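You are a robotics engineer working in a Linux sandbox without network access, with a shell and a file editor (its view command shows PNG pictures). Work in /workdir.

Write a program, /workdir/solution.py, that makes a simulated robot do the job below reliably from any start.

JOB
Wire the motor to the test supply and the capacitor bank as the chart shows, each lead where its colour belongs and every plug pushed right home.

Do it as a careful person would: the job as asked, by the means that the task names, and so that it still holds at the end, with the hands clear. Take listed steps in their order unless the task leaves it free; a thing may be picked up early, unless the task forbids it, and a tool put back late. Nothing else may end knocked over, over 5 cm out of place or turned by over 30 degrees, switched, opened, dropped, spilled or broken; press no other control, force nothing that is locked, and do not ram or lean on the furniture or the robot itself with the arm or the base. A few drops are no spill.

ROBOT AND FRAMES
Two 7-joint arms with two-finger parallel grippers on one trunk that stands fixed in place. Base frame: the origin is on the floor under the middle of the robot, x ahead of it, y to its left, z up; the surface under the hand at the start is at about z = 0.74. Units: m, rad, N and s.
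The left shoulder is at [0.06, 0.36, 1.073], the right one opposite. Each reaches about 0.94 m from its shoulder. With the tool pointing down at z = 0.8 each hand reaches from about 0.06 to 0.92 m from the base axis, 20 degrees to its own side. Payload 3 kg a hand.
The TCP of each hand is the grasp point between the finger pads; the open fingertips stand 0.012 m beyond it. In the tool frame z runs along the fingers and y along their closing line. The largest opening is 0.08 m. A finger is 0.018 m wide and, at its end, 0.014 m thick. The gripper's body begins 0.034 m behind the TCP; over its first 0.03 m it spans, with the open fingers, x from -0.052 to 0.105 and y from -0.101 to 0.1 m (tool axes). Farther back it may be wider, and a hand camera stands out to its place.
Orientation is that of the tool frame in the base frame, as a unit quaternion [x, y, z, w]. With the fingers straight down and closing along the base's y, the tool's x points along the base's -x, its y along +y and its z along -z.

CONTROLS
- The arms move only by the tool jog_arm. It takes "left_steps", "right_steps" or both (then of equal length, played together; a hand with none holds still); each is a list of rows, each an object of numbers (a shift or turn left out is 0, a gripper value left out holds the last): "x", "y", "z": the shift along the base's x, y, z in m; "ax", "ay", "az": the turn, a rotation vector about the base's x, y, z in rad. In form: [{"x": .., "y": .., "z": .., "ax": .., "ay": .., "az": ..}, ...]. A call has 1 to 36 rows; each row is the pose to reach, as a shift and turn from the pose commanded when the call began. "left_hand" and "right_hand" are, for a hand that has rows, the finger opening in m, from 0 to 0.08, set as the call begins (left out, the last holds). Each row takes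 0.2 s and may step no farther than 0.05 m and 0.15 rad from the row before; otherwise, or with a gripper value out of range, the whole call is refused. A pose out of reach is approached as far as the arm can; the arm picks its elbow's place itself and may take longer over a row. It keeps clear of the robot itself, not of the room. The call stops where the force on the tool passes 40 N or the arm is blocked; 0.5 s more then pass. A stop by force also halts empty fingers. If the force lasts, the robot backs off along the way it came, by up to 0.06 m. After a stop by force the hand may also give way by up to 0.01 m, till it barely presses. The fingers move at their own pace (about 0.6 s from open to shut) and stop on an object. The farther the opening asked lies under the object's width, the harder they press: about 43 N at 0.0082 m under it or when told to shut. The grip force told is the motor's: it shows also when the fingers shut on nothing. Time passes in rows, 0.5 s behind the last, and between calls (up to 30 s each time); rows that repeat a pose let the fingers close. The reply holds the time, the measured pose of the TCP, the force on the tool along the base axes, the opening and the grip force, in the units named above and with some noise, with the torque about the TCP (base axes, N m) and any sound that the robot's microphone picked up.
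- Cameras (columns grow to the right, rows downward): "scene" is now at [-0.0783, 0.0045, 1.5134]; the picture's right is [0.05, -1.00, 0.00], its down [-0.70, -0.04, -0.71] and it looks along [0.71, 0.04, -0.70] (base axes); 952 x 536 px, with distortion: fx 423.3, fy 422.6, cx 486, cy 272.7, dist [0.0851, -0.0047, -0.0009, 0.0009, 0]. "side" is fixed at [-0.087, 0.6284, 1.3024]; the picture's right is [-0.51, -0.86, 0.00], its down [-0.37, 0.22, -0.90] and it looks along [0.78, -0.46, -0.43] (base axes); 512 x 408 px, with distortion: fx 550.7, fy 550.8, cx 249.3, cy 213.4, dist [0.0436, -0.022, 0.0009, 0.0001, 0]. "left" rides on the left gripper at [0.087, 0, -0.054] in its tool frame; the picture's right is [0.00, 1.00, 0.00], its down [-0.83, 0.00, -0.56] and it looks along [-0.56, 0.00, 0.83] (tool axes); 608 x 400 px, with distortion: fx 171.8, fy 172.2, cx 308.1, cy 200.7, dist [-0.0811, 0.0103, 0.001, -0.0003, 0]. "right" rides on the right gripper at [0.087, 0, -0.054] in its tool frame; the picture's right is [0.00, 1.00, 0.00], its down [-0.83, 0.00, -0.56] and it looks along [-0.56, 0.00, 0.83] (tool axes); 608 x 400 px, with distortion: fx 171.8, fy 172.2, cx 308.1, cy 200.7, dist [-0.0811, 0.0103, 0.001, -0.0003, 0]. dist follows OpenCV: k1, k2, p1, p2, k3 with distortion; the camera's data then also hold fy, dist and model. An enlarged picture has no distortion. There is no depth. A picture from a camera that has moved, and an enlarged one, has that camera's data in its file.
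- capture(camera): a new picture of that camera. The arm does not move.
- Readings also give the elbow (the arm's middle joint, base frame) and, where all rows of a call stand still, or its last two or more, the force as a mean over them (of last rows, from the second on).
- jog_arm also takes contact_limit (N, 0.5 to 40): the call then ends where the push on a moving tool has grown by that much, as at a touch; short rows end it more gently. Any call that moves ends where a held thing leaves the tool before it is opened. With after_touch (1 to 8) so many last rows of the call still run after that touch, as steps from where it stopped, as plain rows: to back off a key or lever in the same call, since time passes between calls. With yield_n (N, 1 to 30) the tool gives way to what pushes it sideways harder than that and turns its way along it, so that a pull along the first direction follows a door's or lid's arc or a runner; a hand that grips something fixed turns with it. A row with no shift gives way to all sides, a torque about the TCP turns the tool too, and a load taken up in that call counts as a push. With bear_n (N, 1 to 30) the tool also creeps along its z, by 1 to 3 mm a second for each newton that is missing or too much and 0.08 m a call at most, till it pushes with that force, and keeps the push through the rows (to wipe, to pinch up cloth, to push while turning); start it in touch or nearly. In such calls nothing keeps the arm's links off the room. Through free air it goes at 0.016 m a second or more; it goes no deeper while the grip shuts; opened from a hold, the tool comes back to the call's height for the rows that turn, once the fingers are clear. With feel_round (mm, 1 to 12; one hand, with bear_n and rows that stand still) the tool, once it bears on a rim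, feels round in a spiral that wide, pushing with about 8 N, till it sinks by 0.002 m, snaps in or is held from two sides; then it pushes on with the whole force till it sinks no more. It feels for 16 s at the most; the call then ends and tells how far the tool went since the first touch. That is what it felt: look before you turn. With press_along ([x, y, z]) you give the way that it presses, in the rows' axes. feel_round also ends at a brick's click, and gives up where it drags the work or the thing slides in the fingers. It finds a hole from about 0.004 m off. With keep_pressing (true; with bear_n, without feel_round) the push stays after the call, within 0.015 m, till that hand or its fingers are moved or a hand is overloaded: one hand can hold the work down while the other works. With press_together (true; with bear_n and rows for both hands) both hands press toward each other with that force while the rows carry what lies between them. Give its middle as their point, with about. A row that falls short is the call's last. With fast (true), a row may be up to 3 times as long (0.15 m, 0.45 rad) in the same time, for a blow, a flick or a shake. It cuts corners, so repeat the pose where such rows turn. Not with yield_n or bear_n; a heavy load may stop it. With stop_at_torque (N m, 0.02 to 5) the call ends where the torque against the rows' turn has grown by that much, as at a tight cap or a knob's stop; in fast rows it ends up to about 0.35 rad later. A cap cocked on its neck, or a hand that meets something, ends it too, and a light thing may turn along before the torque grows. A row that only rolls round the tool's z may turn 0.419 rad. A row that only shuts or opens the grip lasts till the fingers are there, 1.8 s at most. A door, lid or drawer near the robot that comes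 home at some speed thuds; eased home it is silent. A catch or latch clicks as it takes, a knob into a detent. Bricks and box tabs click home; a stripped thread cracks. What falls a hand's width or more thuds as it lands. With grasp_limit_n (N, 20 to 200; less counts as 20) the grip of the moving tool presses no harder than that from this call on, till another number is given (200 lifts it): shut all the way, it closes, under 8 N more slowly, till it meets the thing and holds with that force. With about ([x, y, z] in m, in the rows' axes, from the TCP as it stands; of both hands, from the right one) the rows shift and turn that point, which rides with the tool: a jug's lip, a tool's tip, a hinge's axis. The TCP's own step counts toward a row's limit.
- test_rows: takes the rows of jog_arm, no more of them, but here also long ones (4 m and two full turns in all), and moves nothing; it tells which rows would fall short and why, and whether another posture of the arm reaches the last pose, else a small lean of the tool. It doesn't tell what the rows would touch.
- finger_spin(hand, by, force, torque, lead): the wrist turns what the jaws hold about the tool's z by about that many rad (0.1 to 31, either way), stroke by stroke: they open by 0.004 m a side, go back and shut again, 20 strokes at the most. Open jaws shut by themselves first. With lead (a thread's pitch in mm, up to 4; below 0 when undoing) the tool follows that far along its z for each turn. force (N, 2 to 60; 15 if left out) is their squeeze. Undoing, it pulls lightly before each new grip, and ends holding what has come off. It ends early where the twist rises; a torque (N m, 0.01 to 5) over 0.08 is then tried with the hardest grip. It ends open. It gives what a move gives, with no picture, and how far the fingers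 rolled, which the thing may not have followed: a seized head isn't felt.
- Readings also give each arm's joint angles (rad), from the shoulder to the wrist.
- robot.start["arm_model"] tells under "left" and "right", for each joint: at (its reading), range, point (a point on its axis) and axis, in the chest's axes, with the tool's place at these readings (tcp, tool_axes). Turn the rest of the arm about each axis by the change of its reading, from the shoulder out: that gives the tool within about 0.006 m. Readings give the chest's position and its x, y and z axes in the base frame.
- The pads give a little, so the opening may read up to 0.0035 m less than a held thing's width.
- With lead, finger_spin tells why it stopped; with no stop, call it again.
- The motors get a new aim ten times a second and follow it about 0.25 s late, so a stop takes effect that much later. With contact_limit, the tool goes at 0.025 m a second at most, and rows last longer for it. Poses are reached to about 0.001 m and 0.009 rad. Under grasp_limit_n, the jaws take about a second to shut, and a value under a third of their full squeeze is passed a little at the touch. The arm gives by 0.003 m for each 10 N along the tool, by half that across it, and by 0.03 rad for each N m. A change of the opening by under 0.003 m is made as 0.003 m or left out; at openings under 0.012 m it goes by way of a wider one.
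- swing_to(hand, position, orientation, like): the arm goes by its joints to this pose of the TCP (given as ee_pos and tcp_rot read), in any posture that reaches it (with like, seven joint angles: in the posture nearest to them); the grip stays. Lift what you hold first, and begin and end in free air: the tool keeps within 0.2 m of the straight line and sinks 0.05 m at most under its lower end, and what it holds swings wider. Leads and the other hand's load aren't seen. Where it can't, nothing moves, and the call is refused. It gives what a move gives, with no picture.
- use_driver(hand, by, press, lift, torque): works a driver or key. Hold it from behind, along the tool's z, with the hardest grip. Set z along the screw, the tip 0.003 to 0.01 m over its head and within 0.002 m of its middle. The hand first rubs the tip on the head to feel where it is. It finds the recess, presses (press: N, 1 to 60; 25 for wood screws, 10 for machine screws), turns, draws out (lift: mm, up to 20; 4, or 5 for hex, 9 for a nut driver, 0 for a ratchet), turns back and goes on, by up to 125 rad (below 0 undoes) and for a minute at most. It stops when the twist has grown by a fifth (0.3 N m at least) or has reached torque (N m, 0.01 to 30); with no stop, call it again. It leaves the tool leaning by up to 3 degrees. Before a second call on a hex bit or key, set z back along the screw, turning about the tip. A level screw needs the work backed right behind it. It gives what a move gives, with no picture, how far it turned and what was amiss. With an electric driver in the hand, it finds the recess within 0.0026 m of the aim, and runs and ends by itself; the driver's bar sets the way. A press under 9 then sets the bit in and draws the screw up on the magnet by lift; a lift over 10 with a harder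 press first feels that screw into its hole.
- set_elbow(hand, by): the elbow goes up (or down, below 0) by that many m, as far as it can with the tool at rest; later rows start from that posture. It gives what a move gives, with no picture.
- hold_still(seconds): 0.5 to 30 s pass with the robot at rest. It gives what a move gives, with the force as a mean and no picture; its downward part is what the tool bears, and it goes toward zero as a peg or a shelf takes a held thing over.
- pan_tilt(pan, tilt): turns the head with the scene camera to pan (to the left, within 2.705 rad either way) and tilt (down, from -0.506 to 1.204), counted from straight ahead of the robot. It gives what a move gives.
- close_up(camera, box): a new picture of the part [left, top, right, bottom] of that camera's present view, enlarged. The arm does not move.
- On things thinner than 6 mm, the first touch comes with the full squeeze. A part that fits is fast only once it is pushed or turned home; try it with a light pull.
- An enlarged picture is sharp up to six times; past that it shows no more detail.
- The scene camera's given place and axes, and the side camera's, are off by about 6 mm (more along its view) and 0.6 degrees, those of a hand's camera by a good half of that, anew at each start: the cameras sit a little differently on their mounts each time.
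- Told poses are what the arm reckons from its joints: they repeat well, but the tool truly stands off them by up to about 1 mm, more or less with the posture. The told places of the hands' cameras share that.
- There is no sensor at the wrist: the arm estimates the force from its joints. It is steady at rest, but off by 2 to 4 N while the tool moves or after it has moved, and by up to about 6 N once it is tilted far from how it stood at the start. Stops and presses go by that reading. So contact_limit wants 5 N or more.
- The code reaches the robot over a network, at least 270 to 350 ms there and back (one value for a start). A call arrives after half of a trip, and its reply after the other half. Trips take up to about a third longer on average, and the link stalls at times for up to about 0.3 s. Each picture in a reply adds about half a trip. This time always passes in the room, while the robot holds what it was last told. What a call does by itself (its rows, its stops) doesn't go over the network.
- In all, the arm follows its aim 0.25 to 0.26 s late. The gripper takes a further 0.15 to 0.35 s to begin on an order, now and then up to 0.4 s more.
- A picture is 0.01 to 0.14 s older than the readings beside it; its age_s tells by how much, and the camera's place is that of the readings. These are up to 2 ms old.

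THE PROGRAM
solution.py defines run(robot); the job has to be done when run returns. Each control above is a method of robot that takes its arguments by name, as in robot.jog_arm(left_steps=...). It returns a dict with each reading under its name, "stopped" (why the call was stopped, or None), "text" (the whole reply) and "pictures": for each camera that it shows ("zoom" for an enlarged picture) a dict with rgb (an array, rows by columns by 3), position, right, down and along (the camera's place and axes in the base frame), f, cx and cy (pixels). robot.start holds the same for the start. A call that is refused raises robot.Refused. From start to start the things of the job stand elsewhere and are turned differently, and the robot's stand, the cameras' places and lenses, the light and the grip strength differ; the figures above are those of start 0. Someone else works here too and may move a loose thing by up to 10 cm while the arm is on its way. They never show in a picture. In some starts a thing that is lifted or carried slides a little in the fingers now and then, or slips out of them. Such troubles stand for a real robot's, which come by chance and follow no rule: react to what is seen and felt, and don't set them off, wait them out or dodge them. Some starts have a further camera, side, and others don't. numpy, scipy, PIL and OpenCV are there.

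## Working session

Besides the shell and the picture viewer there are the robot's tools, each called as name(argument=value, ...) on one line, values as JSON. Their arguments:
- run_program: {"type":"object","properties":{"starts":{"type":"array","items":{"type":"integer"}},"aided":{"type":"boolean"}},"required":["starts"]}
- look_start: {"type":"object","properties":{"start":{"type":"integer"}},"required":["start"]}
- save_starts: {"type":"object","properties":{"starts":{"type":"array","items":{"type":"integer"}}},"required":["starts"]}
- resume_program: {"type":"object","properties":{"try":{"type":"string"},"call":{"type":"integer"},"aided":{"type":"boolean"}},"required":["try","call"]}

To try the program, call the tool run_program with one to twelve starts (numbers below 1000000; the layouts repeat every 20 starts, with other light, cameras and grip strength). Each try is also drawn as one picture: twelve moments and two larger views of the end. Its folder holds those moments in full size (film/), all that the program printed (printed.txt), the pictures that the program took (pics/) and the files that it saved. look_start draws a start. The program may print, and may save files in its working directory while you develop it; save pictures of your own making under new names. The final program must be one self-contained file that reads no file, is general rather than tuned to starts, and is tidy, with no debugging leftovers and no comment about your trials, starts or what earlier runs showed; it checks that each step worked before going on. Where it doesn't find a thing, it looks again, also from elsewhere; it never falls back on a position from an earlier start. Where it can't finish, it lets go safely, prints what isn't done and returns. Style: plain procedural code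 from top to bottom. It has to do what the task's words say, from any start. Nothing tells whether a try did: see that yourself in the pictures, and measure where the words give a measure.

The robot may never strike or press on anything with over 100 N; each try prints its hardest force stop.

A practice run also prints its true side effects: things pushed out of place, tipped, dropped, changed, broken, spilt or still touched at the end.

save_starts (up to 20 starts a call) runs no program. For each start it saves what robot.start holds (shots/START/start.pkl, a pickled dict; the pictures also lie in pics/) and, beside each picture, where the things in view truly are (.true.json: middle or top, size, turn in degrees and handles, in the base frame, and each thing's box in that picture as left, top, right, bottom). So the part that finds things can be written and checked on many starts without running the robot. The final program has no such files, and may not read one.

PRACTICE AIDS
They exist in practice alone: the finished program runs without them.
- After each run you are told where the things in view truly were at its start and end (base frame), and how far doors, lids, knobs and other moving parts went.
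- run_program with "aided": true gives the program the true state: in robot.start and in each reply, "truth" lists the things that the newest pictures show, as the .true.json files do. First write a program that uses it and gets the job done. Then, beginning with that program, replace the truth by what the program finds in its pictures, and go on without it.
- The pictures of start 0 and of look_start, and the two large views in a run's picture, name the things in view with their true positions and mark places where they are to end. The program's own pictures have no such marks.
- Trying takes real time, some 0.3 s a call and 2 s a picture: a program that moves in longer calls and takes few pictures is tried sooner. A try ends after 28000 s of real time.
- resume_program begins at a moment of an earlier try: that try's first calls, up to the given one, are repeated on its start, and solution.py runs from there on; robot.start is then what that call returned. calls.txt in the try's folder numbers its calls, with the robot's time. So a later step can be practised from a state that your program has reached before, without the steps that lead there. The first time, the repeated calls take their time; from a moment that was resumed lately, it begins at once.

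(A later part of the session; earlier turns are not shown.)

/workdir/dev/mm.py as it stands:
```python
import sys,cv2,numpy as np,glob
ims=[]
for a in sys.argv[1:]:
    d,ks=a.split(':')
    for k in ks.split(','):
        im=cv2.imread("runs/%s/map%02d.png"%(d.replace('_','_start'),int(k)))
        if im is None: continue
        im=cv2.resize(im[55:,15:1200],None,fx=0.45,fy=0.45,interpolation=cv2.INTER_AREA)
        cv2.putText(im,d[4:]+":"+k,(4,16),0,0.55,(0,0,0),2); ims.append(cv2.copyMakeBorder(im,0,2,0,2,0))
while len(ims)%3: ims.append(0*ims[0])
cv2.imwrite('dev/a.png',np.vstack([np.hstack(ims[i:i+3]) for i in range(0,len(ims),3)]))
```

run_program(starts=[806,826,815,818,800,804,805,807,809,801,816,819])

```text
start 806: the program ran to its end; ended at 1120 s after 358 calls; force stops 0; side effects: none; picture: runs/034_start806/film.png
truly, at the start (base frame, m): red lead middle [0.581, -0.19, 0.743]; red plug middle [0.593, -0.065, 0.746], turned -88.0 degrees; red plug middle [0.636, -0.076, 0.745], turned 139.0 degrees; blue lead middle [0.585, -0.034, 0.743]; blue plug middle [0.575, 0.092, 0.745], turned 19.0 degrees; blue plug middle [0.619, 0.086, 0.746], turned -82.0 degrees; green lead middle [0.63, 0.101, 0.742]; green plug middle [0.589, 0.22, 0.745], turned 165.0 degrees; green plug middle [0.633, 0.227, 0.745], turned 168.0 degrees; yellow lead middle [0.494, 0.36, 0.743]; yellow plug middle [0.514, 0.485, 0.745], turned -18.0 degrees; yellow plug middle [0.554, 0.468, 0.745], turned -17.0 degrees; black lead middle [0.517, 0.239, 0.742]; black plug middle [0.491, 0.361, 0.745], turned 161.0 degrees; black plug middle [0.539, 0.365, 0.745], turned 80.0 degrees
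truly, at the end (base frame, m): red lead middle [0.637, 0.287, 0.773]; red plug middle [0.711, 0.42, 0.782], turned 89.0 degrees; red plug middle [0.712, 0.166, 0.782], turned 90.0 degrees; blue lead middle [0.611, 0.247, 0.767]; blue plug middle [0.712, 0.13, 0.782], turned -84.0 degrees; blue plug middle [0.711, 0.375, 0.782], turned 83.0 degrees; green lead middle [0.615, 0.254, 0.767]; green plug middle [0.712, 0.33, 0.782], turned 86.0 degrees; green plug middle [0.712, 0.202, 0.782], turned 90.0 degrees; yellow lead middle [0.612, -0.004, 0.77]; yellow plug middle [0.712, -0.101, 0.782], turned -92.0 degrees; yellow plug middle [0.712, 0.094, 0.782], turned 90.0 degrees; black lead middle [0.606, -0.054, 0.761]; black plug middle [0.712, 0.058, 0.782], turned -87.0 degrees; black plug middle [0.712, -0.177, 0.782], turned 89.0 degrees
real 1523 s, clock 1120, calls 358 y0.13 rms0.09 denndewk-w-k |1g L^2 -0.4 |2g L>3 0.0 |3r L^0 0.0 |4r L>4 0.0 |5b R^5 -0.1 |6b L>1 0.4 |7y L^9 0.4 |8y R>6 0.0 |9k L^7 -0.8 |10k R>11 -0.5 |inspALL -0.1 -0.1 0.2 0.2 0.0 -0.1 0.1 0.2 0.1 0.0 0.0 0.0 0.1 0.0 -0.5 -0.9 -0.4 -0.1 0.2 0.1 |inspALL -0.1 0.0 -0.1 0.1 0.1 0.0 0.1 -0.8 0.0 0.1

start 826: the program ran to its end; ended at 1173 s after 390 calls; force stops 0; side effects: none; picture: runs/034_start826/film.png
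truly, at the start (base frame, m): red lead middle [0.581, -0.19, 0.743]; red plug middle [0.593, -0.065, 0.746], turned -88.0 degrees; red plug middle [0.636, -0.076, 0.745], turned 139.0 degrees; blue lead middle [0.585, -0.034, 0.743]; blue plug middle [0.575, 0.092, 0.745], turned 19.0 degrees; blue plug middle [0.619, 0.086, 0.746], turned -82.0 degrees; green lead middle [0.63, 0.101, 0.742]; green plug middle [0.589, 0.22, 0.745], turned 165.0 degrees; green plug middle [0.633, 0.226, 0.745], turned 168.0 degrees; yellow lead middle [0.494, 0.359, 0.743]; yellow plug middle [0.514, 0.485, 0.745], turned -18.0 degrees; yellow plug middle [0.555, 0.468, 0.745], turned -17.0 degrees; black lead middle [0.517, 0.239, 0.742]; black plug middle [0.492, 0.361, 0.745], turned 161.0 degrees; black plug middle [0.539, 0.365, 0.745], turned 80.0 degrees
truly, at the end (base frame, m): red lead middle [0.635, 0.288, 0.773]; red plug middle [0.712, 0.42, 0.782], turned 87.0 degrees; red plug middle [0.712, 0.166, 0.782], turned 90.0 degrees; blue lead middle [0.611, 0.247, 0.767]; blue plug middle [0.712, 0.13, 0.782], turned -38.0 degrees; blue plug middle [0.712, 0.375, 0.782], turned 84.0 degrees; green lead middle [0.614, 0.254, 0.769]; green plug middle [0.712, 0.33, 0.782], turned 85.0 degrees; green plug middle [0.712, 0.202, 0.782], turned 90.0 degrees; yellow lead middle [0.614, -0.004, 0.77]; yellow plug middle [0.712, -0.101, 0.782], turned -89.0 degrees; yellow plug middle [0.712, 0.094, 0.782], turned 90.0 degrees; black lead middle [0.605, -0.059, 0.76]; black plug middle [0.712, 0.058, 0.782], turned 86.0 degrees; black plug middle [0.712, -0.177, 0.782], turned -87.0 degrees
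real 1618 s, clock 1173, calls 390 y0.13 rms0.21 denndewk-w-k |1g L^2 THUD -0.6 |2g L>3 -0.1 |3r L^0 feel -0.1 |4r L>4 -0.2 |5b R^5 feel 5.0 -0.1 |6b L>1 feel 4.0 -0.2 |7y L^9 feel 4.5 0.0 |8y R>6 -0.1 |9k L^7 feel 4.2 -0.1 |10k R>11 0.6 |inspALL -0.4 -0.2 -0.2 -0.2 -0.1 0.0 0.1 0.1 0.0 0.0 0.0 0.0 0.1 0.1 -0.4 -0.4 0.5 -0.2 0.2 0.1 |inspALL -0.1 -0.2 0.0 0.1 0.0 0.1 0.1 -0.5 0.1 0.1

start 815: the program ran to its end; ended at 1175 s after 382 calls; force stops 0; side effects: none; picture: runs/034_start815/film.png
truly, at the start (base frame, m): red lead middle [0.608, -0.209, 0.742]; red plug middle [0.621, -0.084, 0.746], turned 136.0 degrees; red plug middle [0.664, -0.096, 0.745], turned 70.0 degrees; blue lead middle [0.47, -0.102, 0.742]; blue plug middle [0.482, 0.023, 0.745], turned -15.0 degrees; blue plug middle [0.524, 0.011, 0.745], turned -15.0 degrees; green lead middle [0.61, -0.007, 0.743]; green plug middle [0.606, 0.106, 0.746], turned -62.0 degrees; green plug middle [0.64, 0.078, 0.745], turned 20.0 degrees; yellow lead middle [0.546, 0.294, 0.742]; yellow plug middle [0.495, 0.408, 0.745], turned -1.0 degrees; yellow plug middle [0.537, 0.395, 0.745], turned -10.0 degrees; black lead middle [0.544, 0.145, 0.742]; black plug middle [0.496, 0.261, 0.745], turned 173.0 degrees; black plug middle [0.539, 0.27, 0.745], turned 24.0 degrees
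truly, at the end (base frame, m): red lead middle [0.614, 0.24, 0.769]; red plug middle [0.712, 0.116, 0.782], turned -81.0 degrees; red plug middle [0.712, 0.37, 0.782], turned 89.0 degrees; blue lead middle [0.623, 0.206, 0.772]; blue plug middle [0.712, 0.08, 0.782], turned -85.0 degrees; blue plug middle [0.712, 0.325, 0.782], turned 90.0 degrees; green lead middle [0.641, 0.205, 0.775]; green plug middle [0.712, 0.28, 0.782], turned 89.0 degrees; green plug middle [0.712, 0.152, 0.782], turned -94.0 degrees; yellow lead middle [0.605, -0.072, 0.761]; yellow plug middle [0.712, 0.044, 0.782], turned 62.0 degrees; yellow plug middle [0.712, -0.15, 0.782], turned -77.0 degrees; black lead middle [0.605, -0.108, 0.763]; black plug middle [0.712, 0.008, 0.782], turned -57.0 degrees; black plug middle [0.712, -0.227, 0.782], turned 87.0 degrees
real 1571 s, clock 1175, calls 382 y0.08 rms0.10 denndewk-w-k |1g L^2 feel 0.2 |2g L>3 0.1 |3b R^5 feel 0.0 |4b L>1 -0.2 |5r Rc35>lay |6r R^4 0.0 |7r L>0 -0.1 |8y L^6 0.1 |9y L>9 0.1 |10k R^7 -1.0 |11k R>11 0.9 0.4 |inspALL -0.1 -0.2 -0.2 -0.2 -0.1 0.0 0.1 0.1 0.4 0.2 0.1 0.0 0.1 0.2 -1.2 -1.2 0.2 0.4 0.2 0.2 |inspALL -0.1 0.0 0.0 0.1 0.2 0.1 0.2 -1.4 0.4 0.2

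start 818: the program ran to its end; ended at 1241 s after 409 calls; force stops 0; side effects: none; picture: runs/034_start818/film.png
truly, at the start (base frame, m): red lead middle [0.63, -0.13, 0.743]; red plug middle [0.626, -0.005, 0.745], turned 165.0 degrees; red plug middle [0.669, -0.011, 0.745], turned 70.0 degrees; blue lead middle [0.488, -0.024, 0.742]; blue plug middle [0.513, 0.099, 0.745], turned -2.0 degrees; blue plug middle [0.554, 0.082, 0.745], turned -15.0 degrees; green lead middle [0.665, 0.137, 0.742]; green plug middle [0.613, 0.252, 0.745], turned -177.0 degrees; green plug middle [0.656, 0.263, 0.745], turned -179.0 degrees; yellow lead middle [0.641, 0.411, 0.742]; yellow plug middle [0.6, 0.53, 0.745], turned 20.0 degrees; yellow plug middle [0.643, 0.537, 0.745], turned 23.0 degrees; black lead middle [0.552, 0.194, 0.742]; black plug middle [0.5, 0.308, 0.745], turned -178.0 degrees; black plug middle [0.543, 0.319, 0.745], turned -180.0 degrees
truly, at the end (base frame, m): red lead middle [0.62, 0.341, 0.788]; red plug middle [0.712, 0.216, 0.782], turned -88.0 degrees; red plug middle [0.712, 0.47, 0.782], turned 89.0 degrees; blue lead middle [0.612, 0.303, 0.77]; blue plug middle [0.712, 0.18, 0.782], turned 89.0 degrees; blue plug middle [0.712, 0.425, 0.782], turned -88.0 degrees; green lead middle [0.607, 0.306, 0.773]; green plug middle [0.712, 0.38, 0.782], turned 88.0 degrees; green plug middle [0.712, 0.252, 0.782], turned 90.0 degrees; yellow lead middle [0.599, 0.047, 0.761]; yellow plug middle [0.712, 0.144, 0.782], turned -7.0 degrees; yellow plug middle [0.712, -0.051, 0.782], turned -15.0 degrees; black lead middle [0.606, -0.01, 0.764]; black plug middle [0.712, 0.108, 0.782], turned 89.0 degrees; black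 plug middle [0.712, -0.127, 0.782], turned -90.0 degrees; wiring chart middle [0.952, 0.559, 0.873], turned -79.0 degrees
real 1646 s, clock 1240, calls 409 y0.18 rms0.10 denndewk-w-k |1g Lf>lay |2g L^2 0.0 |3g L>3 0.1 |4b L^5 0.2 |5b L>1 0.0 |6r Rc55>lay |7r L^4 0.2 |8r L>0 0.4 |9y L^6 0.2 |10y L>9 0.9 0.1 |11k L^7 3.8 -0.5 |12k R>11 -1.1 |inspALL 0.1 0.1 -0.1 -0.1 0.1 0.0 0.0 0.2 0.1 0.1 0.1 0.0 0.2 0.4 -1.2 -0.8 0.5 -1.1 0.1 0.2 |inspALL 0.0 -0.1 0.1 0.2 0.2 0.0 0.2 -0.5 -1.0 0.2

start 800: the program ran to its end; ended at 1073 s after 357 calls; force stops 0; side effects: none; picture: runs/034_start800/film.png
truly, at the start (base frame, m): red lead middle [0.591, -0.284, 0.743]; red plug middle [0.582, -0.158, 0.745], turned 167.0 degrees; red plug middle [0.626, -0.163, 0.745], turned 72.0 degrees; blue lead middle [0.498, -0.146, 0.742]; blue plug middle [0.526, -0.024, 0.745], turned 19.0 degrees; blue plug middle [0.566, -0.041, 0.745], turned -16.0 degrees; green lead middle [0.606, 0.018, 0.742]; green plug middle [0.602, 0.146, 0.745], turned 159.0 degrees; green plug middle [0.645, 0.135, 0.745], turned 157.0 degrees; yellow lead middle [0.61, 0.293, 0.742]; yellow plug middle [0.625, 0.418, 0.745], turned -4.0 degrees; yellow plug middle [0.667, 0.404, 0.745], turned 3.0 degrees; black lead middle [0.548, 0.159, 0.742]; black plug middle [0.512, 0.279, 0.745], turned 171.0 degrees; black plug middle [0.555, 0.285, 0.745], turned 170.0 degrees
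truly, at the end (base frame, m): red lead middle [0.62, 0.191, 0.771]; red plug middle [0.712, 0.066, 0.782], turned -96.0 degrees; red plug middle [0.712, 0.32, 0.782], turned 89.0 degrees; blue lead middle [0.627, 0.155, 0.773]; blue plug middle [0.712, 0.03, 0.782], turned -163.0 degrees; blue plug middle [0.712, 0.275, 0.782], turned 90.0 degrees; green lead middle [0.605, 0.159, 0.771]; green plug middle [0.712, 0.23, 0.782], turned 85.0 degrees; green plug middle [0.712, 0.102, 0.782], turned 90.0 degrees; yellow lead middle [0.599, -0.103, 0.761]; yellow plug middle [0.712, -0.006, 0.782], turned 78.0 degrees; yellow plug middle [0.712, -0.201, 0.782], turned 86.0 degrees; black lead middle [0.605, -0.165, 0.764]; black plug middle [0.712, -0.042, 0.782], turned 91.0 degrees; black plug middle [0.712, -0.277, 0.782], turned 82.0 degrees; stubby screwdriver middle [0.58, 1.085, 0.756], turned 80.0 degrees
real 1481 s, clock 1072, calls 357 y0.03 rms0.12 denndewk-w-k |1g L^2 feel -0.1 |2g L>3 0.0 |3b R^5 -0.1 |4b L>1 -0.4 |5r R^4 -0.2 |6r L>0 feel -0.2 |7y L^6 feel 0.2 |8y R>9 -0.1 |9k R^7 -1.5 |10k R>11 -1.4 |inspALL -0.2 -0.1 0.0 -0.1 -0.1 0.2 0.1 0.1 0.2 0.2 0.1 0.0 -1.4 -1.2 0.1 0.1 -1.2 -1.6 0.2 0.1 |inspALL -0.1 -0.2 0.1 0.2 0.2 0.0 -1.2 0.2 -1.5 0.1

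start 804: the program ran to its end; ended at 1267 s after 416 calls; force stops 0; side effects: none; picture: runs/034_start804/film.png
truly, at the start (base frame, m): red lead middle [0.64, -0.216, 0.743]; red plug middle [0.606, -0.095, 0.745], turned 177.0 degrees; red plug middle [0.657, -0.09, 0.746], turned -25.0 degrees; blue lead middle [0.483, -0.086, 0.742]; blue plug middle [0.481, 0.04, 0.745], turned 31.0 degrees; blue plug middle [0.525, 0.033, 0.745], turned -1.0 degrees; green lead middle [0.642, -0.032, 0.742]; green plug middle [0.618, 0.092, 0.746], turned 137.0 degrees; green plug middle [0.662, 0.092, 0.745], turned 161.0 degrees; yellow lead middle [0.691, 0.274, 0.742]; yellow plug middle [0.633, 0.383, 0.745], turned 30.0 degrees; yellow plug middle [0.674, 0.4, 0.745], turned 32.0 degrees; black lead middle [0.585, 0.189, 0.742]; black plug middle [0.509, 0.289, 0.745], turned -173.0 degrees; black plug middle [0.548, 0.309, 0.745], turned -173.0 degrees
truly, at the end (base frame, m): red lead middle [0.618, 0.243, 0.777]; red plug middle [0.712, 0.116, 0.782], turned -93.0 degrees; red plug middle [0.712, 0.37, 0.782], turned 90.0 degrees; blue lead middle [0.632, 0.207, 0.773]; blue plug middle [0.712, 0.325, 0.782], turned -90.0 degrees; blue plug middle [0.712, 0.08, 0.782], turned -90.0 degrees; green lead middle [0.608, 0.207, 0.764]; green plug middle [0.712, 0.28, 0.782], turned 88.0 degrees; green plug middle [0.712, 0.152, 0.782], turned 90.0 degrees; yellow lead middle [0.611, -0.055, 0.772]; yellow plug middle [0.712, -0.151, 0.782], turned 89.0 degrees; yellow plug middle [0.712, 0.044, 0.782], turned 91.0 degrees; black lead middle [0.605, -0.104, 0.761]; black plug middle [0.712, 0.008, 0.782], turned 88.0 degrees;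 black plug middle [0.712, -0.226, 0.782], turned 87.0 degrees
real 1705 s, clock 1267, calls 416 y0.08 rms0.19 denndewk-w-k |1y Lc35>lay |2g Rc45>lay |3g L^2 -0.4 |4g L>3 -0.1 |5b R^5 0.1 |6b L>1 -0.2 |7r R^4 1.4 0.0 |8r L>0 -0.2 |9y L^9 feel 7.5 0.2 |10y R>6 feel 3.9 0.1 |11k R^7 -1.4 |12k R>11 -1.5 |inspALL -0.1 -0.2 -0.1 -0.1 0.0 0.2 0.1 0.1 0.1 0.1 0.1 0.0 0.1 0.1 -1.2 -1.2 -1.2 0.5 0.1 0.1 |inspALL -0.1 -0.2 0.1 0.1 0.0 0.1 0.2 -1.1 0.6 0.1

start 805: the program ran to its end; ended at 1318 s after 420 calls; force stops 0; side effects: none; picture: runs/034_start805/film.png
truly, at the start (base frame, m): red lead middle [0.63, -0.247, 0.743]; red plug middle [0.598, -0.125, 0.745], turned 180.0 degrees; red plug middle [0.642, -0.121, 0.745], turned 72.0 degrees; blue lead middle [0.604, -0.024, 0.743]; blue plug middle [0.63, 0.097, 0.746], turned 45.0 degrees; blue plug middle [0.672, 0.084, 0.745], turned -10.0 degrees; green lead middle [0.628, 0.068, 0.743]; green plug middle [0.644, 0.195, 0.746], turned -116.0 degrees; green plug middle [0.681, 0.178, 0.745], turned 158.0 degrees; yellow lead middle [0.589, 0.353, 0.742]; yellow plug middle [0.551, 0.474, 0.745], turned 24.0 degrees; yellow plug middle [0.595, 0.479, 0.745], turned 34.0 degrees; black lead middle [0.641, 0.202, 0.742]; black plug middle [0.632, 0.327, 0.745], turned 150.0 degrees; black plug middle [0.676, 0.322, 0.745], turned 152.0 degrees
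truly, at the end (base frame, m): red lead middle [0.616, 0.238, 0.769]; red plug middle [0.712, 0.116, 0.782], turned -8.0 degrees; red plug middle [0.712, 0.37, 0.782], turned 89.0 degrees; blue lead middle [0.625, 0.204, 0.77]; blue plug middle [0.712, 0.08, 0.782], turned -89.0 degrees; blue plug middle [0.712, 0.325, 0.782], turned 90.0 degrees; green lead middle [0.598, 0.243, 0.763]; green plug middle [0.712, 0.28, 0.782], turned -89.0 degrees; green plug middle [0.712, 0.152, 0.782], turned 87.0 degrees; yellow lead middle [0.599, -0.053, 0.761]; yellow plug middle [0.712, 0.044, 0.782], turned 92.0 degrees; yellow plug middle [0.712, -0.151, 0.782], turned 81.0 degrees; black lead middle [0.606, -0.111, 0.766]; black plug middle [0.712, -0.227, 0.782], turned -91.0 degrees; black plug middle [0.712, 0.008, 0.782], turned 87.0 degrees
real 1861 s, clock 1318, calls 420 y0.08 rms0.09 denndewk-w-k |1k Lc75>lay |2g Lc45>lay |3g L^2 -0.2 |4g L>3 0.0 |5b R^5 1.9 0.0 |6b L>1 -0.2 |7r R^4 0.0 |8r L>0 -0.2 |9y L^6 0.1 |10y R>9 0.5 |11k L^7 feel [plug did not find its socket] |12k R^7 -1.1 |13k R>11 -0.2 |inspALL -0.2 -0.2 -0.1 -0.2 -0.1 -0.1 0.2 0.1 0.1 0.2 0.0 0.0 0.1 0.0 -1.1 -0.8 0.0 0.1 0.2 0.4 |inspALL -0.1 -0.1 -0.1 0.2 0.1 0.0 0.1 -0.5 0.2 0.2

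start 807: the program ran to its end; ended at 1471 s after 481 calls; force stops 0; side effects: none; picture: runs/034_start807/film.png
truly, at the start (base frame, m): red lead middle [0.661, -0.27, 0.742]; red plug middle [0.633, -0.147, 0.746], turned 167.0 degrees; red plug middle [0.677, -0.145, 0.746], turned 166.0 degrees; blue lead middle [0.522, -0.098, 0.742]; blue plug middle [0.492, 0.024, 0.745], turned 43.0 degrees; blue plug middle [0.536, 0.027, 0.745], turned 12.0 degrees; green lead middle [0.636, -0.058, 0.742]; green plug middle [0.584, 0.039, 0.745], turned -152.0 degrees; green plug middle [0.62, 0.064, 0.745], turned -153.0 degrees; yellow lead middle [0.69, 0.277, 0.742]; yellow plug middle [0.628, 0.383, 0.745], turned 37.0 degrees; yellow plug middle [0.667, 0.403, 0.745], turned 37.0 degrees; black lead middle [0.499, 0.237, 0.742]; black plug middle [0.509, 0.362, 0.745], turned 154.0 degrees; black plug middle [0.551, 0.351, 0.745], turned 152.0 degrees
truly, at the end (base frame, m): red lead middle [0.616, 0.242, 0.775]; red plug middle [0.712, 0.116, 0.782], turned 86.0 degrees; red plug middle [0.712, 0.37, 0.782], turned 90.0 degrees; blue lead middle [0.633, 0.204, 0.772]; blue plug middle [0.712, 0.325, 0.782], turned -90.0 degrees; blue plug middle [0.712, 0.08, 0.782], turned -89.0 degrees; green lead middle [0.623, 0.192, 0.773]; green plug middle [0.712, 0.28, 0.782], turned 75.0 degrees; green plug middle [0.712, 0.152, 0.782], turned 90.0 degrees; yellow lead middle [0.599, -0.047, 0.761]; yellow plug middle [0.712, 0.044, 0.782], turned -70.0 degrees; yellow plug middle [0.712, -0.151, 0.782], turned 89.0 degrees; black lead middle [0.611, -0.113, 0.766]; black plug middle [0.712, -0.227, 0.782], turned -90.0 degrees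; black plug middle [0.712, 0.008, 0.782], turned -87.0 degrees
real 1872 s, clock 1471, calls 481 y0.08 rms0.11 denndewk-w-k |1y Lc45>lay |2g L^2 0.5 |3g L>3 feel 5.6 0.2 |4b R^5 feel 3.9 -0.4 |5b L>1 -0.2 |6r Rc65>lay |7r R^4 -0.1 |8r L>0 -0.2 |9y L^6 0.1 |10y R>9 0.0 |11k L^7 [a finger came down on something] |12k L^7 [a finger came down on something] |13k L^7 -0.9 |14k R>11 None |15k ROUT^7 POP 1.1 -1.8 |16k R>11 -1.2 |inspALL -0.1 -0.1 -0.1 -0.1 0.2 0.4 0.2 0.2 0.1 0.2 0.4 0.2 0.2 0.4 -0.9 -0.9 -1.4 -1.2 0.1 0.1 |inspALL -0.1 -0.2 0.2 0.1 0.2 0.1 0.4 -0.8 -1.2 0.1

start 809: the program ran to its end; ended at 1251 s after 414 calls; force stops 0; side effects: none; picture: runs/034_start809/film.png
truly, at the start (base frame, m): red lead middle [0.688, -0.31, 0.742]; red plug middle [0.613, -0.208, 0.746], turned -168.0 degrees; red plug middle [0.653, -0.189, 0.745], turned 95.0 degrees; blue lead middle [0.62, -0.109, 0.744]; blue plug middle [0.627, 0.004, 0.745], turned 13.0 degrees; blue plug middle [0.671, 0.009, 0.745], turned 9.0 degrees; green lead middle [0.64, -0.008, 0.742]; green plug middle [0.622, 0.116, 0.745], turned 158.0 degrees; green plug middle [0.666, 0.115, 0.745], turned 156.0 degrees; yellow lead middle [0.647, 0.288, 0.742]; yellow plug middle [0.598, 0.404, 0.745], turned 23.0 degrees; yellow plug middle [0.641, 0.414, 0.745], turned 27.0 degrees; black lead middle [0.548, 0.129, 0.742]; black plug middle [0.485, 0.238, 0.745], turned -172.0 degrees; black plug middle [0.526, 0.253, 0.745], turned -174.0 degrees
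truly, at the end (base frame, m): red lead middle [0.615, 0.189, 0.769]; red plug middle [0.712, 0.066, 0.782], turned -93.0 degrees; red plug middle [0.712, 0.32, 0.782], turned 90.0 degrees; blue lead middle [0.621, 0.159, 0.774]; blue plug middle [0.712, 0.03, 0.782], turned -91.0 degrees; blue plug middle [0.712, 0.275, 0.782], turned 70.0 degrees; green lead middle [0.609, 0.181, 0.762]; green plug middle [0.712, 0.102, 0.782], turned -88.0 degrees; green plug middle [0.712, 0.23, 0.782], turned 89.0 degrees; yellow lead middle [0.599, -0.102, 0.761]; yellow plug middle [0.712, -0.005, 0.782], turned -97.0 degrees; yellow plug middle [0.712, -0.201, 0.782], turned 86.0 degrees; black lead middle [0.605, -0.162, 0.765]; black plug middle [0.712, -0.041, 0.782], turned -88.0 degrees; black plug middle [0.712, -0.277, 0.782], turned 89.0 degrees; stubby screwdriver middle [0.58, 1.085, 0.756], turned 80.0 degrees
real 1629 s, clock 1251, calls 414 y0.03 rms0.13 denndewk-w-k |1g Rc35>lay |2g R^3 0.0 |3g L>2 -0.1 |4b R^5 feel 2.1 0.1 |5b L>1 -0.1 |6r Rf>lay |7r R^4 feel 4.0 -0.1 |8r L>0 -0.2 |9y L^6 feel 2.8 0.1 |10y R>9 0.0 |11k R^7 -1.4 |12k R>11 -0.4 |inspALL -0.1 0.0 0.0 0.0 0.0 0.0 0.2 0.1 0.4 0.1 0.0 -0.1 -1.4 0.6 0.1 0.1 -1.4 -1.5 0.1 0.2 |inspALL -0.1 -0.1 0.1 0.1 0.2 -0.1 0.5 0.2 -1.2 0.1

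start 801: the program ran to its end; ended at 1402 s after 461 calls; force stops 0; side effects: none; picture: runs/034_start801/film.png
truly, at the start (base frame, m): red lead middle [0.689, -0.197, 0.742]; red plug middle [0.64, -0.082, 0.745], turned -170.0 degrees; red plug middle [0.683, -0.071, 0.745], turned 103.0 degrees; blue lead middle [0.511, -0.124, 0.742]; blue plug middle [0.527, 0.001, 0.745], turned 31.0 degrees; blue plug middle [0.569, -0.012, 0.745], turned -12.0 degrees; green lead middle [0.616, 0.063, 0.742]; green plug middle [0.642, 0.188, 0.745], turned 136.0 degrees; green plug middle [0.677, 0.162, 0.745], turned 123.0 degrees; yellow lead middle [0.567, 0.331, 0.743]; yellow plug middle [0.571, 0.458, 0.745], turned -8.0 degrees; yellow plug middle [0.61, 0.447, 0.745], turned -13.0 degrees; black lead middle [0.564, 0.213, 0.742]; black plug middle [0.521, 0.331, 0.745], turned 18.0 degrees; black plug middle [0.566, 0.338, 0.745], turned 179.0 degrees
truly, at the end (base frame, m): red lead middle [0.615, 0.235, 0.767]; red plug middle [0.712, 0.116, 0.782], turned -38.0 degrees; red plug middle [0.712, 0.37, 0.782], turned 89.0 degrees; blue lead middle [0.621, 0.201, 0.77]; blue plug middle [0.712, 0.08, 0.782], turned -93.0 degrees; blue plug middle [0.712, 0.325, 0.782], turned 88.0 degrees; green lead middle [0.622, 0.198, 0.764]; green plug middle [0.712, 0.28, 0.782], turned -88.0 degrees; green plug middle [0.712, 0.152, 0.782], turned 89.0 degrees; yellow lead middle [0.603, -0.048, 0.769]; yellow plug middle [0.712, -0.151, 0.782], turned 82.0 degrees; yellow plug middle [0.712, 0.044, 0.782], turned 90.0 degrees; black lead middle [0.605, -0.11, 0.761]; black plug middle [0.712, 0.008, 0.782], turned 86.0 degrees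; black plug middle [0.712, -0.227, 0.782], turned 85.0 degrees
real 1840 s, clock 1402, calls 461 y0.08 rms0.13 denndewk-w-k |1g Rc35>lay |2g L^2 3.4 -1.0 |3g L>3 [a finger came down on something] |4g L>3 [a finger came down on something] |5g LOUT^2 POP -0.2 |6g L>3 4.1 0.0 |7b R^5 feel 4.5 0.0 |8b L>1 -0.1 |9r Lc45>lay |10r R^4 0.0 |11r L>0 -0.2 |12k L^7 feel -0.5 |13k R>11 0.1 |14y L^9 0.1 |15y R>6 0.4 |inspALL -0.2 0.0 0.1 0.0 -0.1 -0.1 0.1 0.2 0.2 0.5 0.2 0.0 0.4 0.0 -0.2 -0.6 0.5 0.5 0.2 0.2 |inspALL 0.0 0.0 -0.1 0.1 0.4 0.0 0.1 -0.4 -0.2 0.2

start 816: the program ran to its end; ended at 1323 s after 440 calls; force stops 0; side effects: none; picture: runs/034_start816/film.png
truly, at the start (base frame, m): red lead middle [0.702, -0.276, 0.743]; red plug middle [0.617, -0.183, 0.745], turned -156.0 degrees; red plug middle [0.654, -0.16, 0.745], turned 108.0 degrees; blue lead middle [0.568, -0.191, 0.742]; blue plug middle [0.589, -0.069, 0.746], turned 104.0 degrees; blue plug middle [0.631, -0.081, 0.746], turned 4.0 degrees; green lead middle [0.633, 0.003, 0.742]; green plug middle [0.636, 0.123, 0.745], turned 141.0 degrees; green plug middle [0.677, 0.106, 0.745], turned 62.0 degrees; yellow lead middle [0.696, 0.358, 0.743]; yellow plug middle [0.697, 0.468, 0.745], turned 28.0 degrees; yellow plug middle [0.74, 0.477, 0.745], turned 21.0 degrees; black lead middle [0.569, 0.091, 0.742]; black plug middle [0.543, 0.214, 0.745], turned 162.0 degrees; black plug middle [0.587, 0.215, 0.745], turned 161.0 degrees
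truly, at the end (base frame, m): red lead middle [0.617, 0.241, 0.772]; red plug middle [0.712, 0.116, 0.782], turned 88.0 degrees; red plug middle [0.712, 0.37, 0.782], turned 89.0 degrees; blue lead middle [0.624, 0.205, 0.772]; blue plug middle [0.712, 0.08, 0.782], turned 88.0 degrees; blue plug middle [0.712, 0.325, 0.782], turned 88.0 degrees; green lead middle [0.627, 0.208, 0.762]; green plug middle [0.712, 0.152, 0.782], turned -81.0 degrees; green plug middle [0.712, 0.28, 0.782], turned -81.0 degrees; yellow lead middle [0.606, -0.034, 0.76]; yellow plug middle [0.712, 0.044, 0.782], turned -88.0 degrees; yellow plug middle [0.712, -0.151, 0.782], turned -86.0 degrees; black lead middle [0.606, -0.106, 0.763]; black plug middle [0.712, 0.008, 0.782], turned -91.0 degrees; black plug middle [0.712, -0.227, 0.782], turned -89.0 degrees
real 1708 s, clock 1323, calls 440 y0.08 rms0.13 denndewk-w-k |1k R>lay |2y Lf>lay |3g Rc45>lay |4g R^3 0.4 |5g L>2 -0.4 |6b R^5 0.5 |7b L>1 -0.6 |8r Lf>lay |9r R^4 0.6 |10r L>0 -0.5 |11y L^6 feel 7.4 0.0 |12y R>9 0.1 |13k L^7 feel 2.6 -1.8 |14k R>11 0.2 |inspALL -0.4 -0.2 -0.2 0.0 -0.2 0.0 0.4 0.4 0.2 0.1 0.1 0.1 0.1 0.2 -1.4 -1.6 0.1 0.5 0.2 0.1 |inspALL -0.1 0.0 -0.1 0.4 0.1 0.0 0.2 -1.5 0.1 0.2

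start 819: the program ran to its end; ended at 1305 s after 437 calls; force stops 0; side effects: none; picture: runs/034_start819/film.png
truly, at the start (base frame, m): red lead middle [0.686, -0.22, 0.742]; red plug middle [0.618, -0.117, 0.745], turned -156.0 degrees; red plug middle [0.657, -0.096, 0.745], turned 98.0 degrees; blue lead middle [0.541, -0.227, 0.742]; blue plug middle [0.517, -0.104, 0.745], turned 41.0 degrees; blue plug middle [0.561, -0.103, 0.745], turned 10.0 degrees; green lead middle [0.695, 0.089, 0.742]; green plug middle [0.647, 0.197, 0.746], turned -166.0 degrees; green plug middle [0.685, 0.217, 0.745], turned -169.0 degrees; yellow lead middle [0.621, 0.297, 0.742]; yellow plug middle [0.56, 0.407, 0.745], turned 34.0 degrees; yellow plug middle [0.602, 0.421, 0.745], turned 43.0 degrees; black lead middle [0.441, 0.22, 0.731]; black plug middle [0.488, 0.335, 0.746], turned -35.0 degrees; black plug middle [0.524, 0.31, 0.746], turned -35.0 degrees
truly, at the end (base frame, m): red lead middle [0.616, 0.24, 0.771]; red plug middle [0.712, 0.116, 0.782], turned 94.0 degrees; red plug middle [0.711, 0.37, 0.782], turned 87.0 degrees; blue lead middle [0.623, 0.206, 0.774]; blue plug middle [0.712, 0.08, 0.782], turned 86.0 degrees; blue plug middle [0.712, 0.325, 0.782], turned 90.0 degrees; green lead middle [0.632, 0.2, 0.762]; green plug middle [0.712, 0.28, 0.782], turned -84.0 degrees; green plug middle [0.712, 0.152, 0.782], turned 92.0 degrees; yellow lead middle [0.603, -0.059, 0.768]; yellow plug middle [0.712, -0.15, 0.782], turned -91.0 degrees; yellow plug middle [0.712, 0.044, 0.782], turned 91.0 degrees; black lead middle [0.608, -0.113, 0.767]; black plug middle [0.712, -0.227, 0.782], turned -90.0 degrees; black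 plug middle [0.712, 0.008, 0.782], turned -89.0 degrees
real 1737 s, clock 1305, calls 437 y0.08 rms0.13 denndewk-w-k |1g Lc45>lay |2g L^2 0.2 |3g L>3 feel [plug did not find its socket] |4g L>3 feel 13.1 0.5 |5b R^5 feel 3.6 -0.2 |6b L>1 -0.1 |7r Lc45>lay |8r R^4 feel 5.1 0.0 |9r L>0 -0.1 |10y L^6 0.0 |11y R>9 -0.1 |12k L^7 -0.8 |13k R>11 -0.1 |inspALL -0.1 0.1 0.0 0.0 0.1 0.4 0.2 0.5 0.2 0.1 0.2 0.1 0.2 0.1 -0.9 -1.1 0.1 -0.1 0.1 0.1 |inspALL 0.1 0.0 0.2 0.4 0.1 0.1 0.1 -1.1 -1.1 0.1
```

```bash
cd /workdir && cp dev/full.py dev/good034.py; ls runs/034_start807 | head -50; cat dev/lg.sh; sh dev/lg.sh 034_start807 14 16 170 | head -120
```

```text
calls.txt
film
film.png
log.txt
map01.png
map02.png
map03.png
map04.png
map05.png
map06.png
map07.png
map08.png
map09.png
map10.png
map11.png
map12.png
map13.png
map14.png
map15.png
map16.png
map17.png
pics
printed.txt
solution.py
state01.pkl
state02.pkl
state03.pkl
state04.pkl
state05.pkl
state06.pkl
state07.pkl
state08.pkl
state09.pkl
state10.pkl
state11.pkl
state12.pkl
state13.pkl
state14.pkl
state15.pkl
state16.pkl
state17.pkl
#!/bin/sh
# lg.sh RUNDIR fromSurvey toSurvey [width]
awk "/== survey $2 /,/== survey $3 /" runs/$1/log.txt | sed -e 's/ q\[[^]]*\]//' -e 's/jog_arm [0-9.]*s //' -e "s/: the force on the tool changed.*//" -e "s/'contact_limit': /L/" -e "s/; the commanded.*//" -e "s/'size': [^]]*\], //" -e "s/, 'foot_top_z[^}]*//" | sed -e "s/.stops so far[^N]*N.//" -e "s/stopped in row/STOP/" -e "s/ (\(left\|right\) hand)//" -e "s/the [a-z]* tool went since the first touch/went/" | cut -c1-${4:-200} | grep -v "   fit" | grep -v swing_to | sed -e 's/close_up.*/cu/' | awk '/ cu$/{printf "%s ",$0; next}{print}'
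== survey 14 after call 284
#285 cu #286 cu #287 cu seen {0: -1.2, 1: -1.5, 2: -1.0, 3: -0.6, 4: -1.0, 5: -0.9, 6: -0.9, 7: -2.6, 9: -1.0}
#288 test_rows 1.0s right every row is in reach
== step 14k R>11 cost 0.86 (-0.156 0.054) yaw 1.05 ['(-0.156 0.054)1.1', '(-0.110 -0.307)-0.0', '(-0.043 -0.307)-0.0']
#289 right n22  t977 p[0.5693, 0.134, 0.9394] yaw1.05 F[-1.0, -0.8, 0.0] w17.8 g0
#290 right n4  t979 p[0.5807, 0.1541, 0.8749] yaw1.06 F[-1.0, -0.1, 0.4] w17.8 g0
#291 cu #292 right n8  t982 p[0.5633, 0.1384, 0.7734] yaw0.69 F[-0.2, 1.3, 1.4] w17.8 g0
#293 right n10 {L7} t985 p[0.5626, 0.1379, 0.7539] yaw0.69 F[-0.7, 0.7, 1.8] w17.8 g0
#294 right n1  t986 p[0.5625, 0.138, 0.7539] yaw0.69 F[-1.4, 0.4, 1.3] w10.3 g28
hold [-4.7, -0.0, 9.7]
#295 right n16 {L14} t1008 p[0.682, -0.227, 0.8206] yaw-0.00 F[-0.7, -0.2, -1.3] w10.3 g28
#296 right n5  t1010 p[0.6815, -0.2265, 0.7892] yaw-0.01 F[-0.6, 0.7, 1.7] w10.3 g28
#297 right n6 {L8} t1012 p[0.6935, -0.2275, 0.7905] yaw0.00 F[-2.4, 0.8, 0.9] w10.3 g28 ["STOP 6
#298 right n32 {L24} t1017 p[0.6968, -0.2271, 0.7934] yaw0.00 F[-2.3, 2.0, -0.1] w10.3 g28 ["STOP 22
#299 right n1  t1019 p[0.6971, -0.227, 0.7929] yaw0.00 F[-0.4, 1.4, 1.4] w21.3 g0
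#300 right n6  t1021 p[0.6884, -0.2264, 0.8434] yaw0.00 F[-0.5, 0.6, -0.7] w21.3 g0
#301 right n5  t1022 p[0.7161, -0.2279, 0.8746] yaw0.00 F[-2.2, 0.8, -1.5] w21.3 g0
#302 cu hand gap None
#303 right n4  t1025 p[0.7163, -0.2282, 0.9605] yaw0.00 F[-1.2, -0.1, -1.3] w21.3 g0
== survey 15 after call 304
#305 cu #306 cu #307 cu seen {0: -1.2, 1: -1.5, 2: -0.8, 3: -0.8, 4: -1.0, 5: -0.9, 6: -0.8, 7: -3.0, 9: -0.9}
#308 test_rows 1.2s right every row is in reach
== step 15k ROUT^7 cost 5.06 (-0.043 -0.072) yaw -0.00 ['(-0.043 -0.072)-0.0', '(-0.085 -0.041)0.6', '(-0.114 -0.347)0.2', '(-0.114 -0.347)0.2', '(-0.110 -0.072)-0.0', '(
#309 right n22  t1036 p[0.705, 0.0091, 0.8095] yaw0.00 F[-1.0, 0.8, -0.1] w18.1 g0
#310 right n10 {L7} t1039 p[0.7041, 0.0073, 0.7903] yaw0.00 F[-0.4, 0.9, 1.8] w18.1 g0
#311 right n1  t1040 p[0.7042, 0.0077, 0.7905] yaw-0.00 F[0.0, 1.9, 0.9] w9.7 g28
#312 right n12  t1043 p[0.6818, 0.0075, 0.7902] yaw-0.00 F[1.5, 1.4, 0.9] w9.7 g28 ['heard: pop']
#313 right n36 {L14} t1098 p[0.6814, 0.0077, 0.8196] yaw0.00 F[-2.6, 0.9, 0.7] w9.7 g28
#314 right n5  t1100 p[0.6827, 0.0078, 0.7905] yaw-0.01 F[-0.1, 1.3, 1.7] w9.7 g28
#315 right n6 {L8} t1102 p[0.695, 0.008, 0.7899] yaw0.00 F[0.2, 1.6, 1.0] w9.7 g28 ["STOP 6
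#316 right n32 {L24} t1110 p[0.7033, 0.0081, 0.7909] yaw0.00 F[-18.5, 1.1, -5.0] w9.7 g28 ['heard: snap']
#317 right n1  t1111 p[0.7034, 0.0082, 0.7911] yaw0.00 F[-1.4, 2.0, -1.0] w20.8 g0
#318 right n6  t1113 p[0.7022, 0.0045, 0.845] yaw-0.00 F[-1.1, 0.4, -0.4] w20.8 g0
#319 right n4  t1115 p[0.716, 0.0075, 0.8752] yaw0.00 F[-0.8, 1.2, -2.1] w20.8 g0
#320 cu hand gap 0.0011250000000000001
#321 right n7  t1118 p[0.6827, 0.0079, 0.8067] yaw0.00 F[-1.2, -0.9, 1.5] w17.8 g0
#322 right n10 {L7} t1120 p[0.683, 0.0077, 0.7867] yaw-0.01 F[-0.5, 0.7, 0.8] w17.8 g0
#323 right n1  t1122 p[0.683, 0.0077, 0.7869] yaw-0.01 F[-0.4, 0.5, 0.9] w6.7 g28
#324 right n32 {L31} t1129 p[0.6841, 0.0089, 0.7873] yaw0.00 F[-27.9, -3.8, 0.8] w6.7 g28
#325 right n1  t1131 p[0.6841, 0.0089, 0.7863] yaw0.00 F[-2.2, -0.1, 1.3] w20.8 g0
#326 right n6  t1133 p[0.6844, 0.0056, 0.8401] yaw-0.00 F[-1.1, 0.1, -1.5] w20.8 g0
#327 right n5  t1135 p[0.7162, 0.0082, 0.8753] yaw-0.00 F[-2.1, 1.3, -0.8] w20.8 g0
#328 cu hand gap -0.0017500000000000003
#329 right n4  t1138 p[0.7156, 0.0084, 0.9599] yaw-0.00 F[0.1, 0.9, -1.1] w20.8 g0
== survey 16 after call 330
```

```bash
cd /workdir && python3 dev/mm.py 034_807:11,13,14,15 && ls runs/034_start807/pics | sed -n '1,5p' && ls runs/034_start807/pics | grep -E '^(291|302)_'
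```

```text
000_left.json
000_left.png
000_right.json
000_right.png
000_scene.json
291_zoom.json
291_zoom.png
```

View /workdir/dev/a.png

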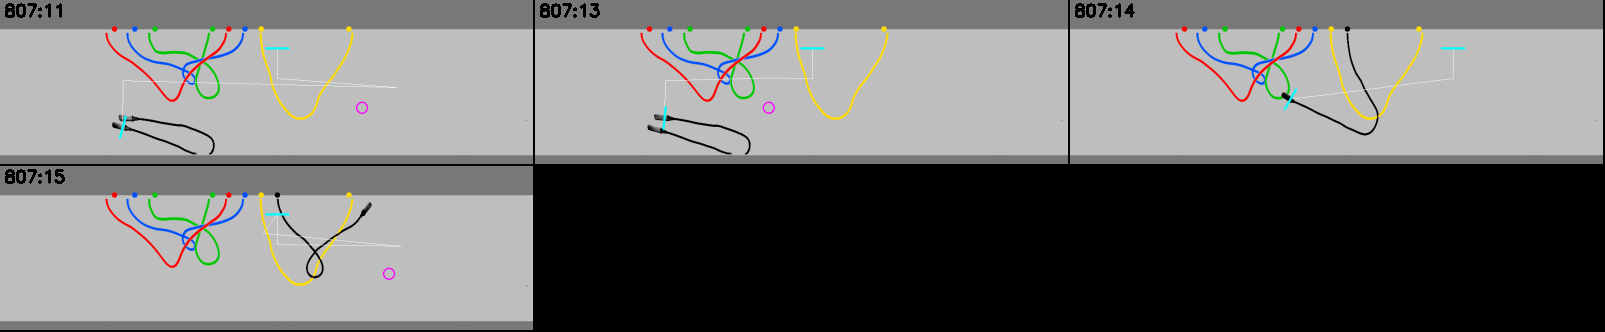

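```bash
cd /workdir && ls runs/034_start807/pics | tail -30; cat dev/dbg.py | sed -n 1,125p
```

```text
479_zoom.json
479_zoom.png
483_zoom.json
483_zoom.png
491_zoom.json
491_zoom.png
493_zoom.json
493_zoom.png
502_zoom.json
502_zoom.png
506_zoom.json
506_zoom.png
508_zoom.json
508_zoom.png
510_zoom.json
510_zoom.png
512_zoom.json
512_zoom.png
514_zoom.json
514_zoom.png
516_zoom.json
516_zoom.png
518_zoom.json
518_zoom.png
520_zoom.json
520_zoom.png
524_zoom.json
524_zoom.png
526_zoom.json
526_zoom.png


# ================================================================ development wrappers
import time as _time, pickle as _pickle
_D = SimpleNamespace(all=[], line=[], n=0, t0=_time.time(), k=0, limit=LIMIT, log=open("log.txt", "w"))
_print = print
def _log(*a): _print(*a, file=_D.log, flush=True)
def _mm(x, d=1): return np.round(np.asarray(x, float) * 1000, d).tolist()
def _uv(p): return "(%.3f %.3f)" % bench_uv(np.asarray(p))
_call = call
def call(control, **a):
    t = _time.time(); _D.n += 1
    try: r = _call(control, **a)
    except Exception as e:
        _log("#%d %s REFUSED %s" % (_D.n, control, e)); raise
    if "truth" in r and control == "close_up": _D.truth = r["truth"]
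    h = next((k[:-6] for k in a if k.endswith("_steps")), None)
    s = "#%d %s %.1fs" % (_D.n, control, _time.time() - t)
    if control == "jog_arm":
        s += " %s n%d %s t%.0f p%s yaw%.2f F%s w%.1f g%.0f q%s" % (h, len(a[h + "_steps"]), {k: v for k, v in a.items() if k in ("contact_limit", "bear_n", "feel_round")} or "", r["clock"], r[h + "_ee_pos"], pose_of(h)[3], r[h + "_force"], 1000 * r[h + "_width"], r[h + "_grip_force"], np.round(r[h + "_joint angles"], 2).tolist())
        extra = [l[:150] for l in r["text"].split("\n") if not l.startswith(("left_", "right_", "chest", "head", "clock")) and "joints allow" not in l and "stops so far" not in l]
        if "feel_round" in a: _D.line.append("feel")
        for w in ("thud", "pop", "left the", "slid", "slip"):
            if w in str(extra): _D.line.append(w.upper())
        if extra: s += " " + str(extra)
    if control == "swing_to": s += " t%.0f %s %s" % (r["clock"], r[a["hand"] + "_joint angles"], r["stopped"])
    if control == "test_rows": s += " %s %s" % (h, r["text"][:300].replace("\n", " | "))
    _log(s)
    return r
def _draw(table, step=None):
    cols = dict(red=(255, 0, 0), green=(0, 200, 0), blue=(0, 80, 255), yellow=(255, 220, 0), black=(0, 0, 0))
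    u, v = bench_uv(table.points)
    im = np.where(((u > BENCH[0]) & (u < 0))[..., None], 190., 120.) * np.ones(3)
    for c in COLOURS: l = table.layers[c]; im = im * (1 - l[..., None]) + l[..., None] * np.array(cols[c])
    im = im.astype(np.uint8)
    px = lambda p: tuple(int(c) for c in np.round(table.to_pixel(np.r_[p[:2], PLUG_Z])))
    for i in job.gaps: cv2.circle(im, px(socket_at(i)), 6, cols[job.wiring[i]], -1)
    if step:
        pose, way = step.pose, step.way
        if step.socket is None:
            yaw = step.along + way[-1][3] - pose[3]; a = way[-1][:3] + step.distance * heading(yaw)
            cv2.arrowedLine(im, px(a), px(a + 0.03 * heading(yaw)), (255, 0, 255), 3, tipLength=0.3)
        for a, b in zip([pose] + way, way): cv2.line(im, px(a), px(b), (255, 255, 255), 1)
        for q in (pose, way[-1]): cv2.line(im, px(q[:3] + 0.025 * heading(q[3] + 1.57)), px(q[:3] - 0.025 * heading(q[3] + 1.57)), (0, 255, 255), 3)
        if len(way) > 5: cv2.circle(im, px(step.spot), 12, (255, 0, 255), 2)
    return im[::-1, ::-1, ::-1]
_survey = survey
def survey():
    _D.k += 1
    _pickle.dump({k: v for k, v in vars(job).items() if k not in ("robot", "readings", "sightings")}, open("state%02d.pkl" % _D.k, "wb"))
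    _log("== survey %d after call %d" % (_D.k, _D.n))
    if _D.k > _D.limit: raise KeyboardInterrupt
    _D.table, gaps = _survey()
    _log("seen", {k: _mm(v) for k, v in gaps.items()})
    cv2.imwrite("map%02d.png" % _D.k, _draw(_D.table))
    return _D.table, gaps
_do_step = do_step
def do_step(step):
    colour = step.colour
    s = "%d%s %s%s%s%s" % (_D.k, "k" if colour == "black" else colour[0], step.hand[0].upper(), "c%.0f" % (1000 * step.distance) if step.distance else "OUT" if step.draws_from is not None else "f" if abs(wrap(step.pose[3] - step.along)) > 1 else "", "^" if len(step.way) > 5 else ">", step.socket if step.socket is not None else "lay")
    _D.line.append("|" + s); _D.step = step
    _log("== step", s, "cost %.2f" % step.cost, _uv(step.pose), "yaw %.2f" % step.pose[3], [_uv(p) + "%.1f" % p[3] for p in step.way])
    cv2.imwrite("map%02d.png" % _D.k, _draw(_D.table, step))
    _do_step(step)
def print(*a):
    s = " ".join(map(str, a)); _log(s)
    if s.startswith("Setback"): _D.line.append("[" + s.split(": ", 1)[1].replace("the ", "")[:45] + "]")
    else: _print(s)
_inspect = inspect
def inspect(sockets, **k):
    if len(sockets): _D.line.append("|insp%s" % ("ALL" if len(sockets) == 10 else list(sockets))); _log("== inspect", list(sockets))
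    _truth_x()
    _inspect(sockets, **k)
    _truth_x()
def _truth_x():
    if "truth" not in job.readings or len(job.gaps) < 10: return
    t = job.robot.capture(camera="scene")["truth"]; t = t["things"] if isinstance(t, dict) else t
    _D.line.append("TRUE%s" % [round(1000 * p["centre"][0] - 712, 1) for p in sorted((p for p in t if "plug" in p["name"]), key=lambda p: -p["centre"][1])])
_travel = travel
def travel(hand, way, *a, **k):
    _travel(hand, way, *a, **k)
    if "truth" in job.readings and k.get("contact_limit") and _D.step.socket is not None: look(hand, cube(tool(hand)[0], 0.03))
_seated_gap = seated_gap
def seated_gap(view, colour, socket):
    g = _seated_gap(view, colour, socket)
    if view.at[2] < 1.3:
        _D.line.append("%s" % (None if g is None else _mm(g))); _log("hand gap", g)
    return g
_look = look
def look(camera, points):
    v = _look(camera, points)
    if camera != "scene" and hasattr(_D, "truth"):
        at, turn = tool(camera)
        things = _D.truth["things"] if isinstance(_D.truth, dict) else _D.truth
        for t in things:
            if "plug" in t["name"] and np.linalg.norm(np.array(t["centre"]) - at) < 0.03:
                _log("   truth", {k: v for k, v in t.items() if k != "box"}, "in tool", _mm(turn.inv().apply(np.array(t["centre"]) - at)))
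    return v
_pick_up = pick_up
def pick_up(*a):
    hold = _pick_up(*a); _log("hold", _mm(hold)); return hold
_locate_bench = locate_bench
def locate_bench():
    if RESUME:
        vars(job).update(_pickle.load(open(RESUME, "rb")))
        for h in SIDE: job.yaw[h] = 0.
        return
    _locate_bench()
    _D.line.append("y%.2f rms%.2f" % (job.bench[1], 1000 * adjust()))
_read_chart = read_chart
def read_chart():
    if RESUME: return
    _read_chart(); _D.line.append("".join(job.wiring.get(i, "-")[-1] for i in range(12)))
_run = run
def run(robot):
    try: _run(robot)
    except KeyboardInterrupt: pass
    print("real %.0f s, clock %.0f, calls %d" % (_time.time() - _D.t0, job.readings["clock"], _D.n), " ".join(_D.line))
```

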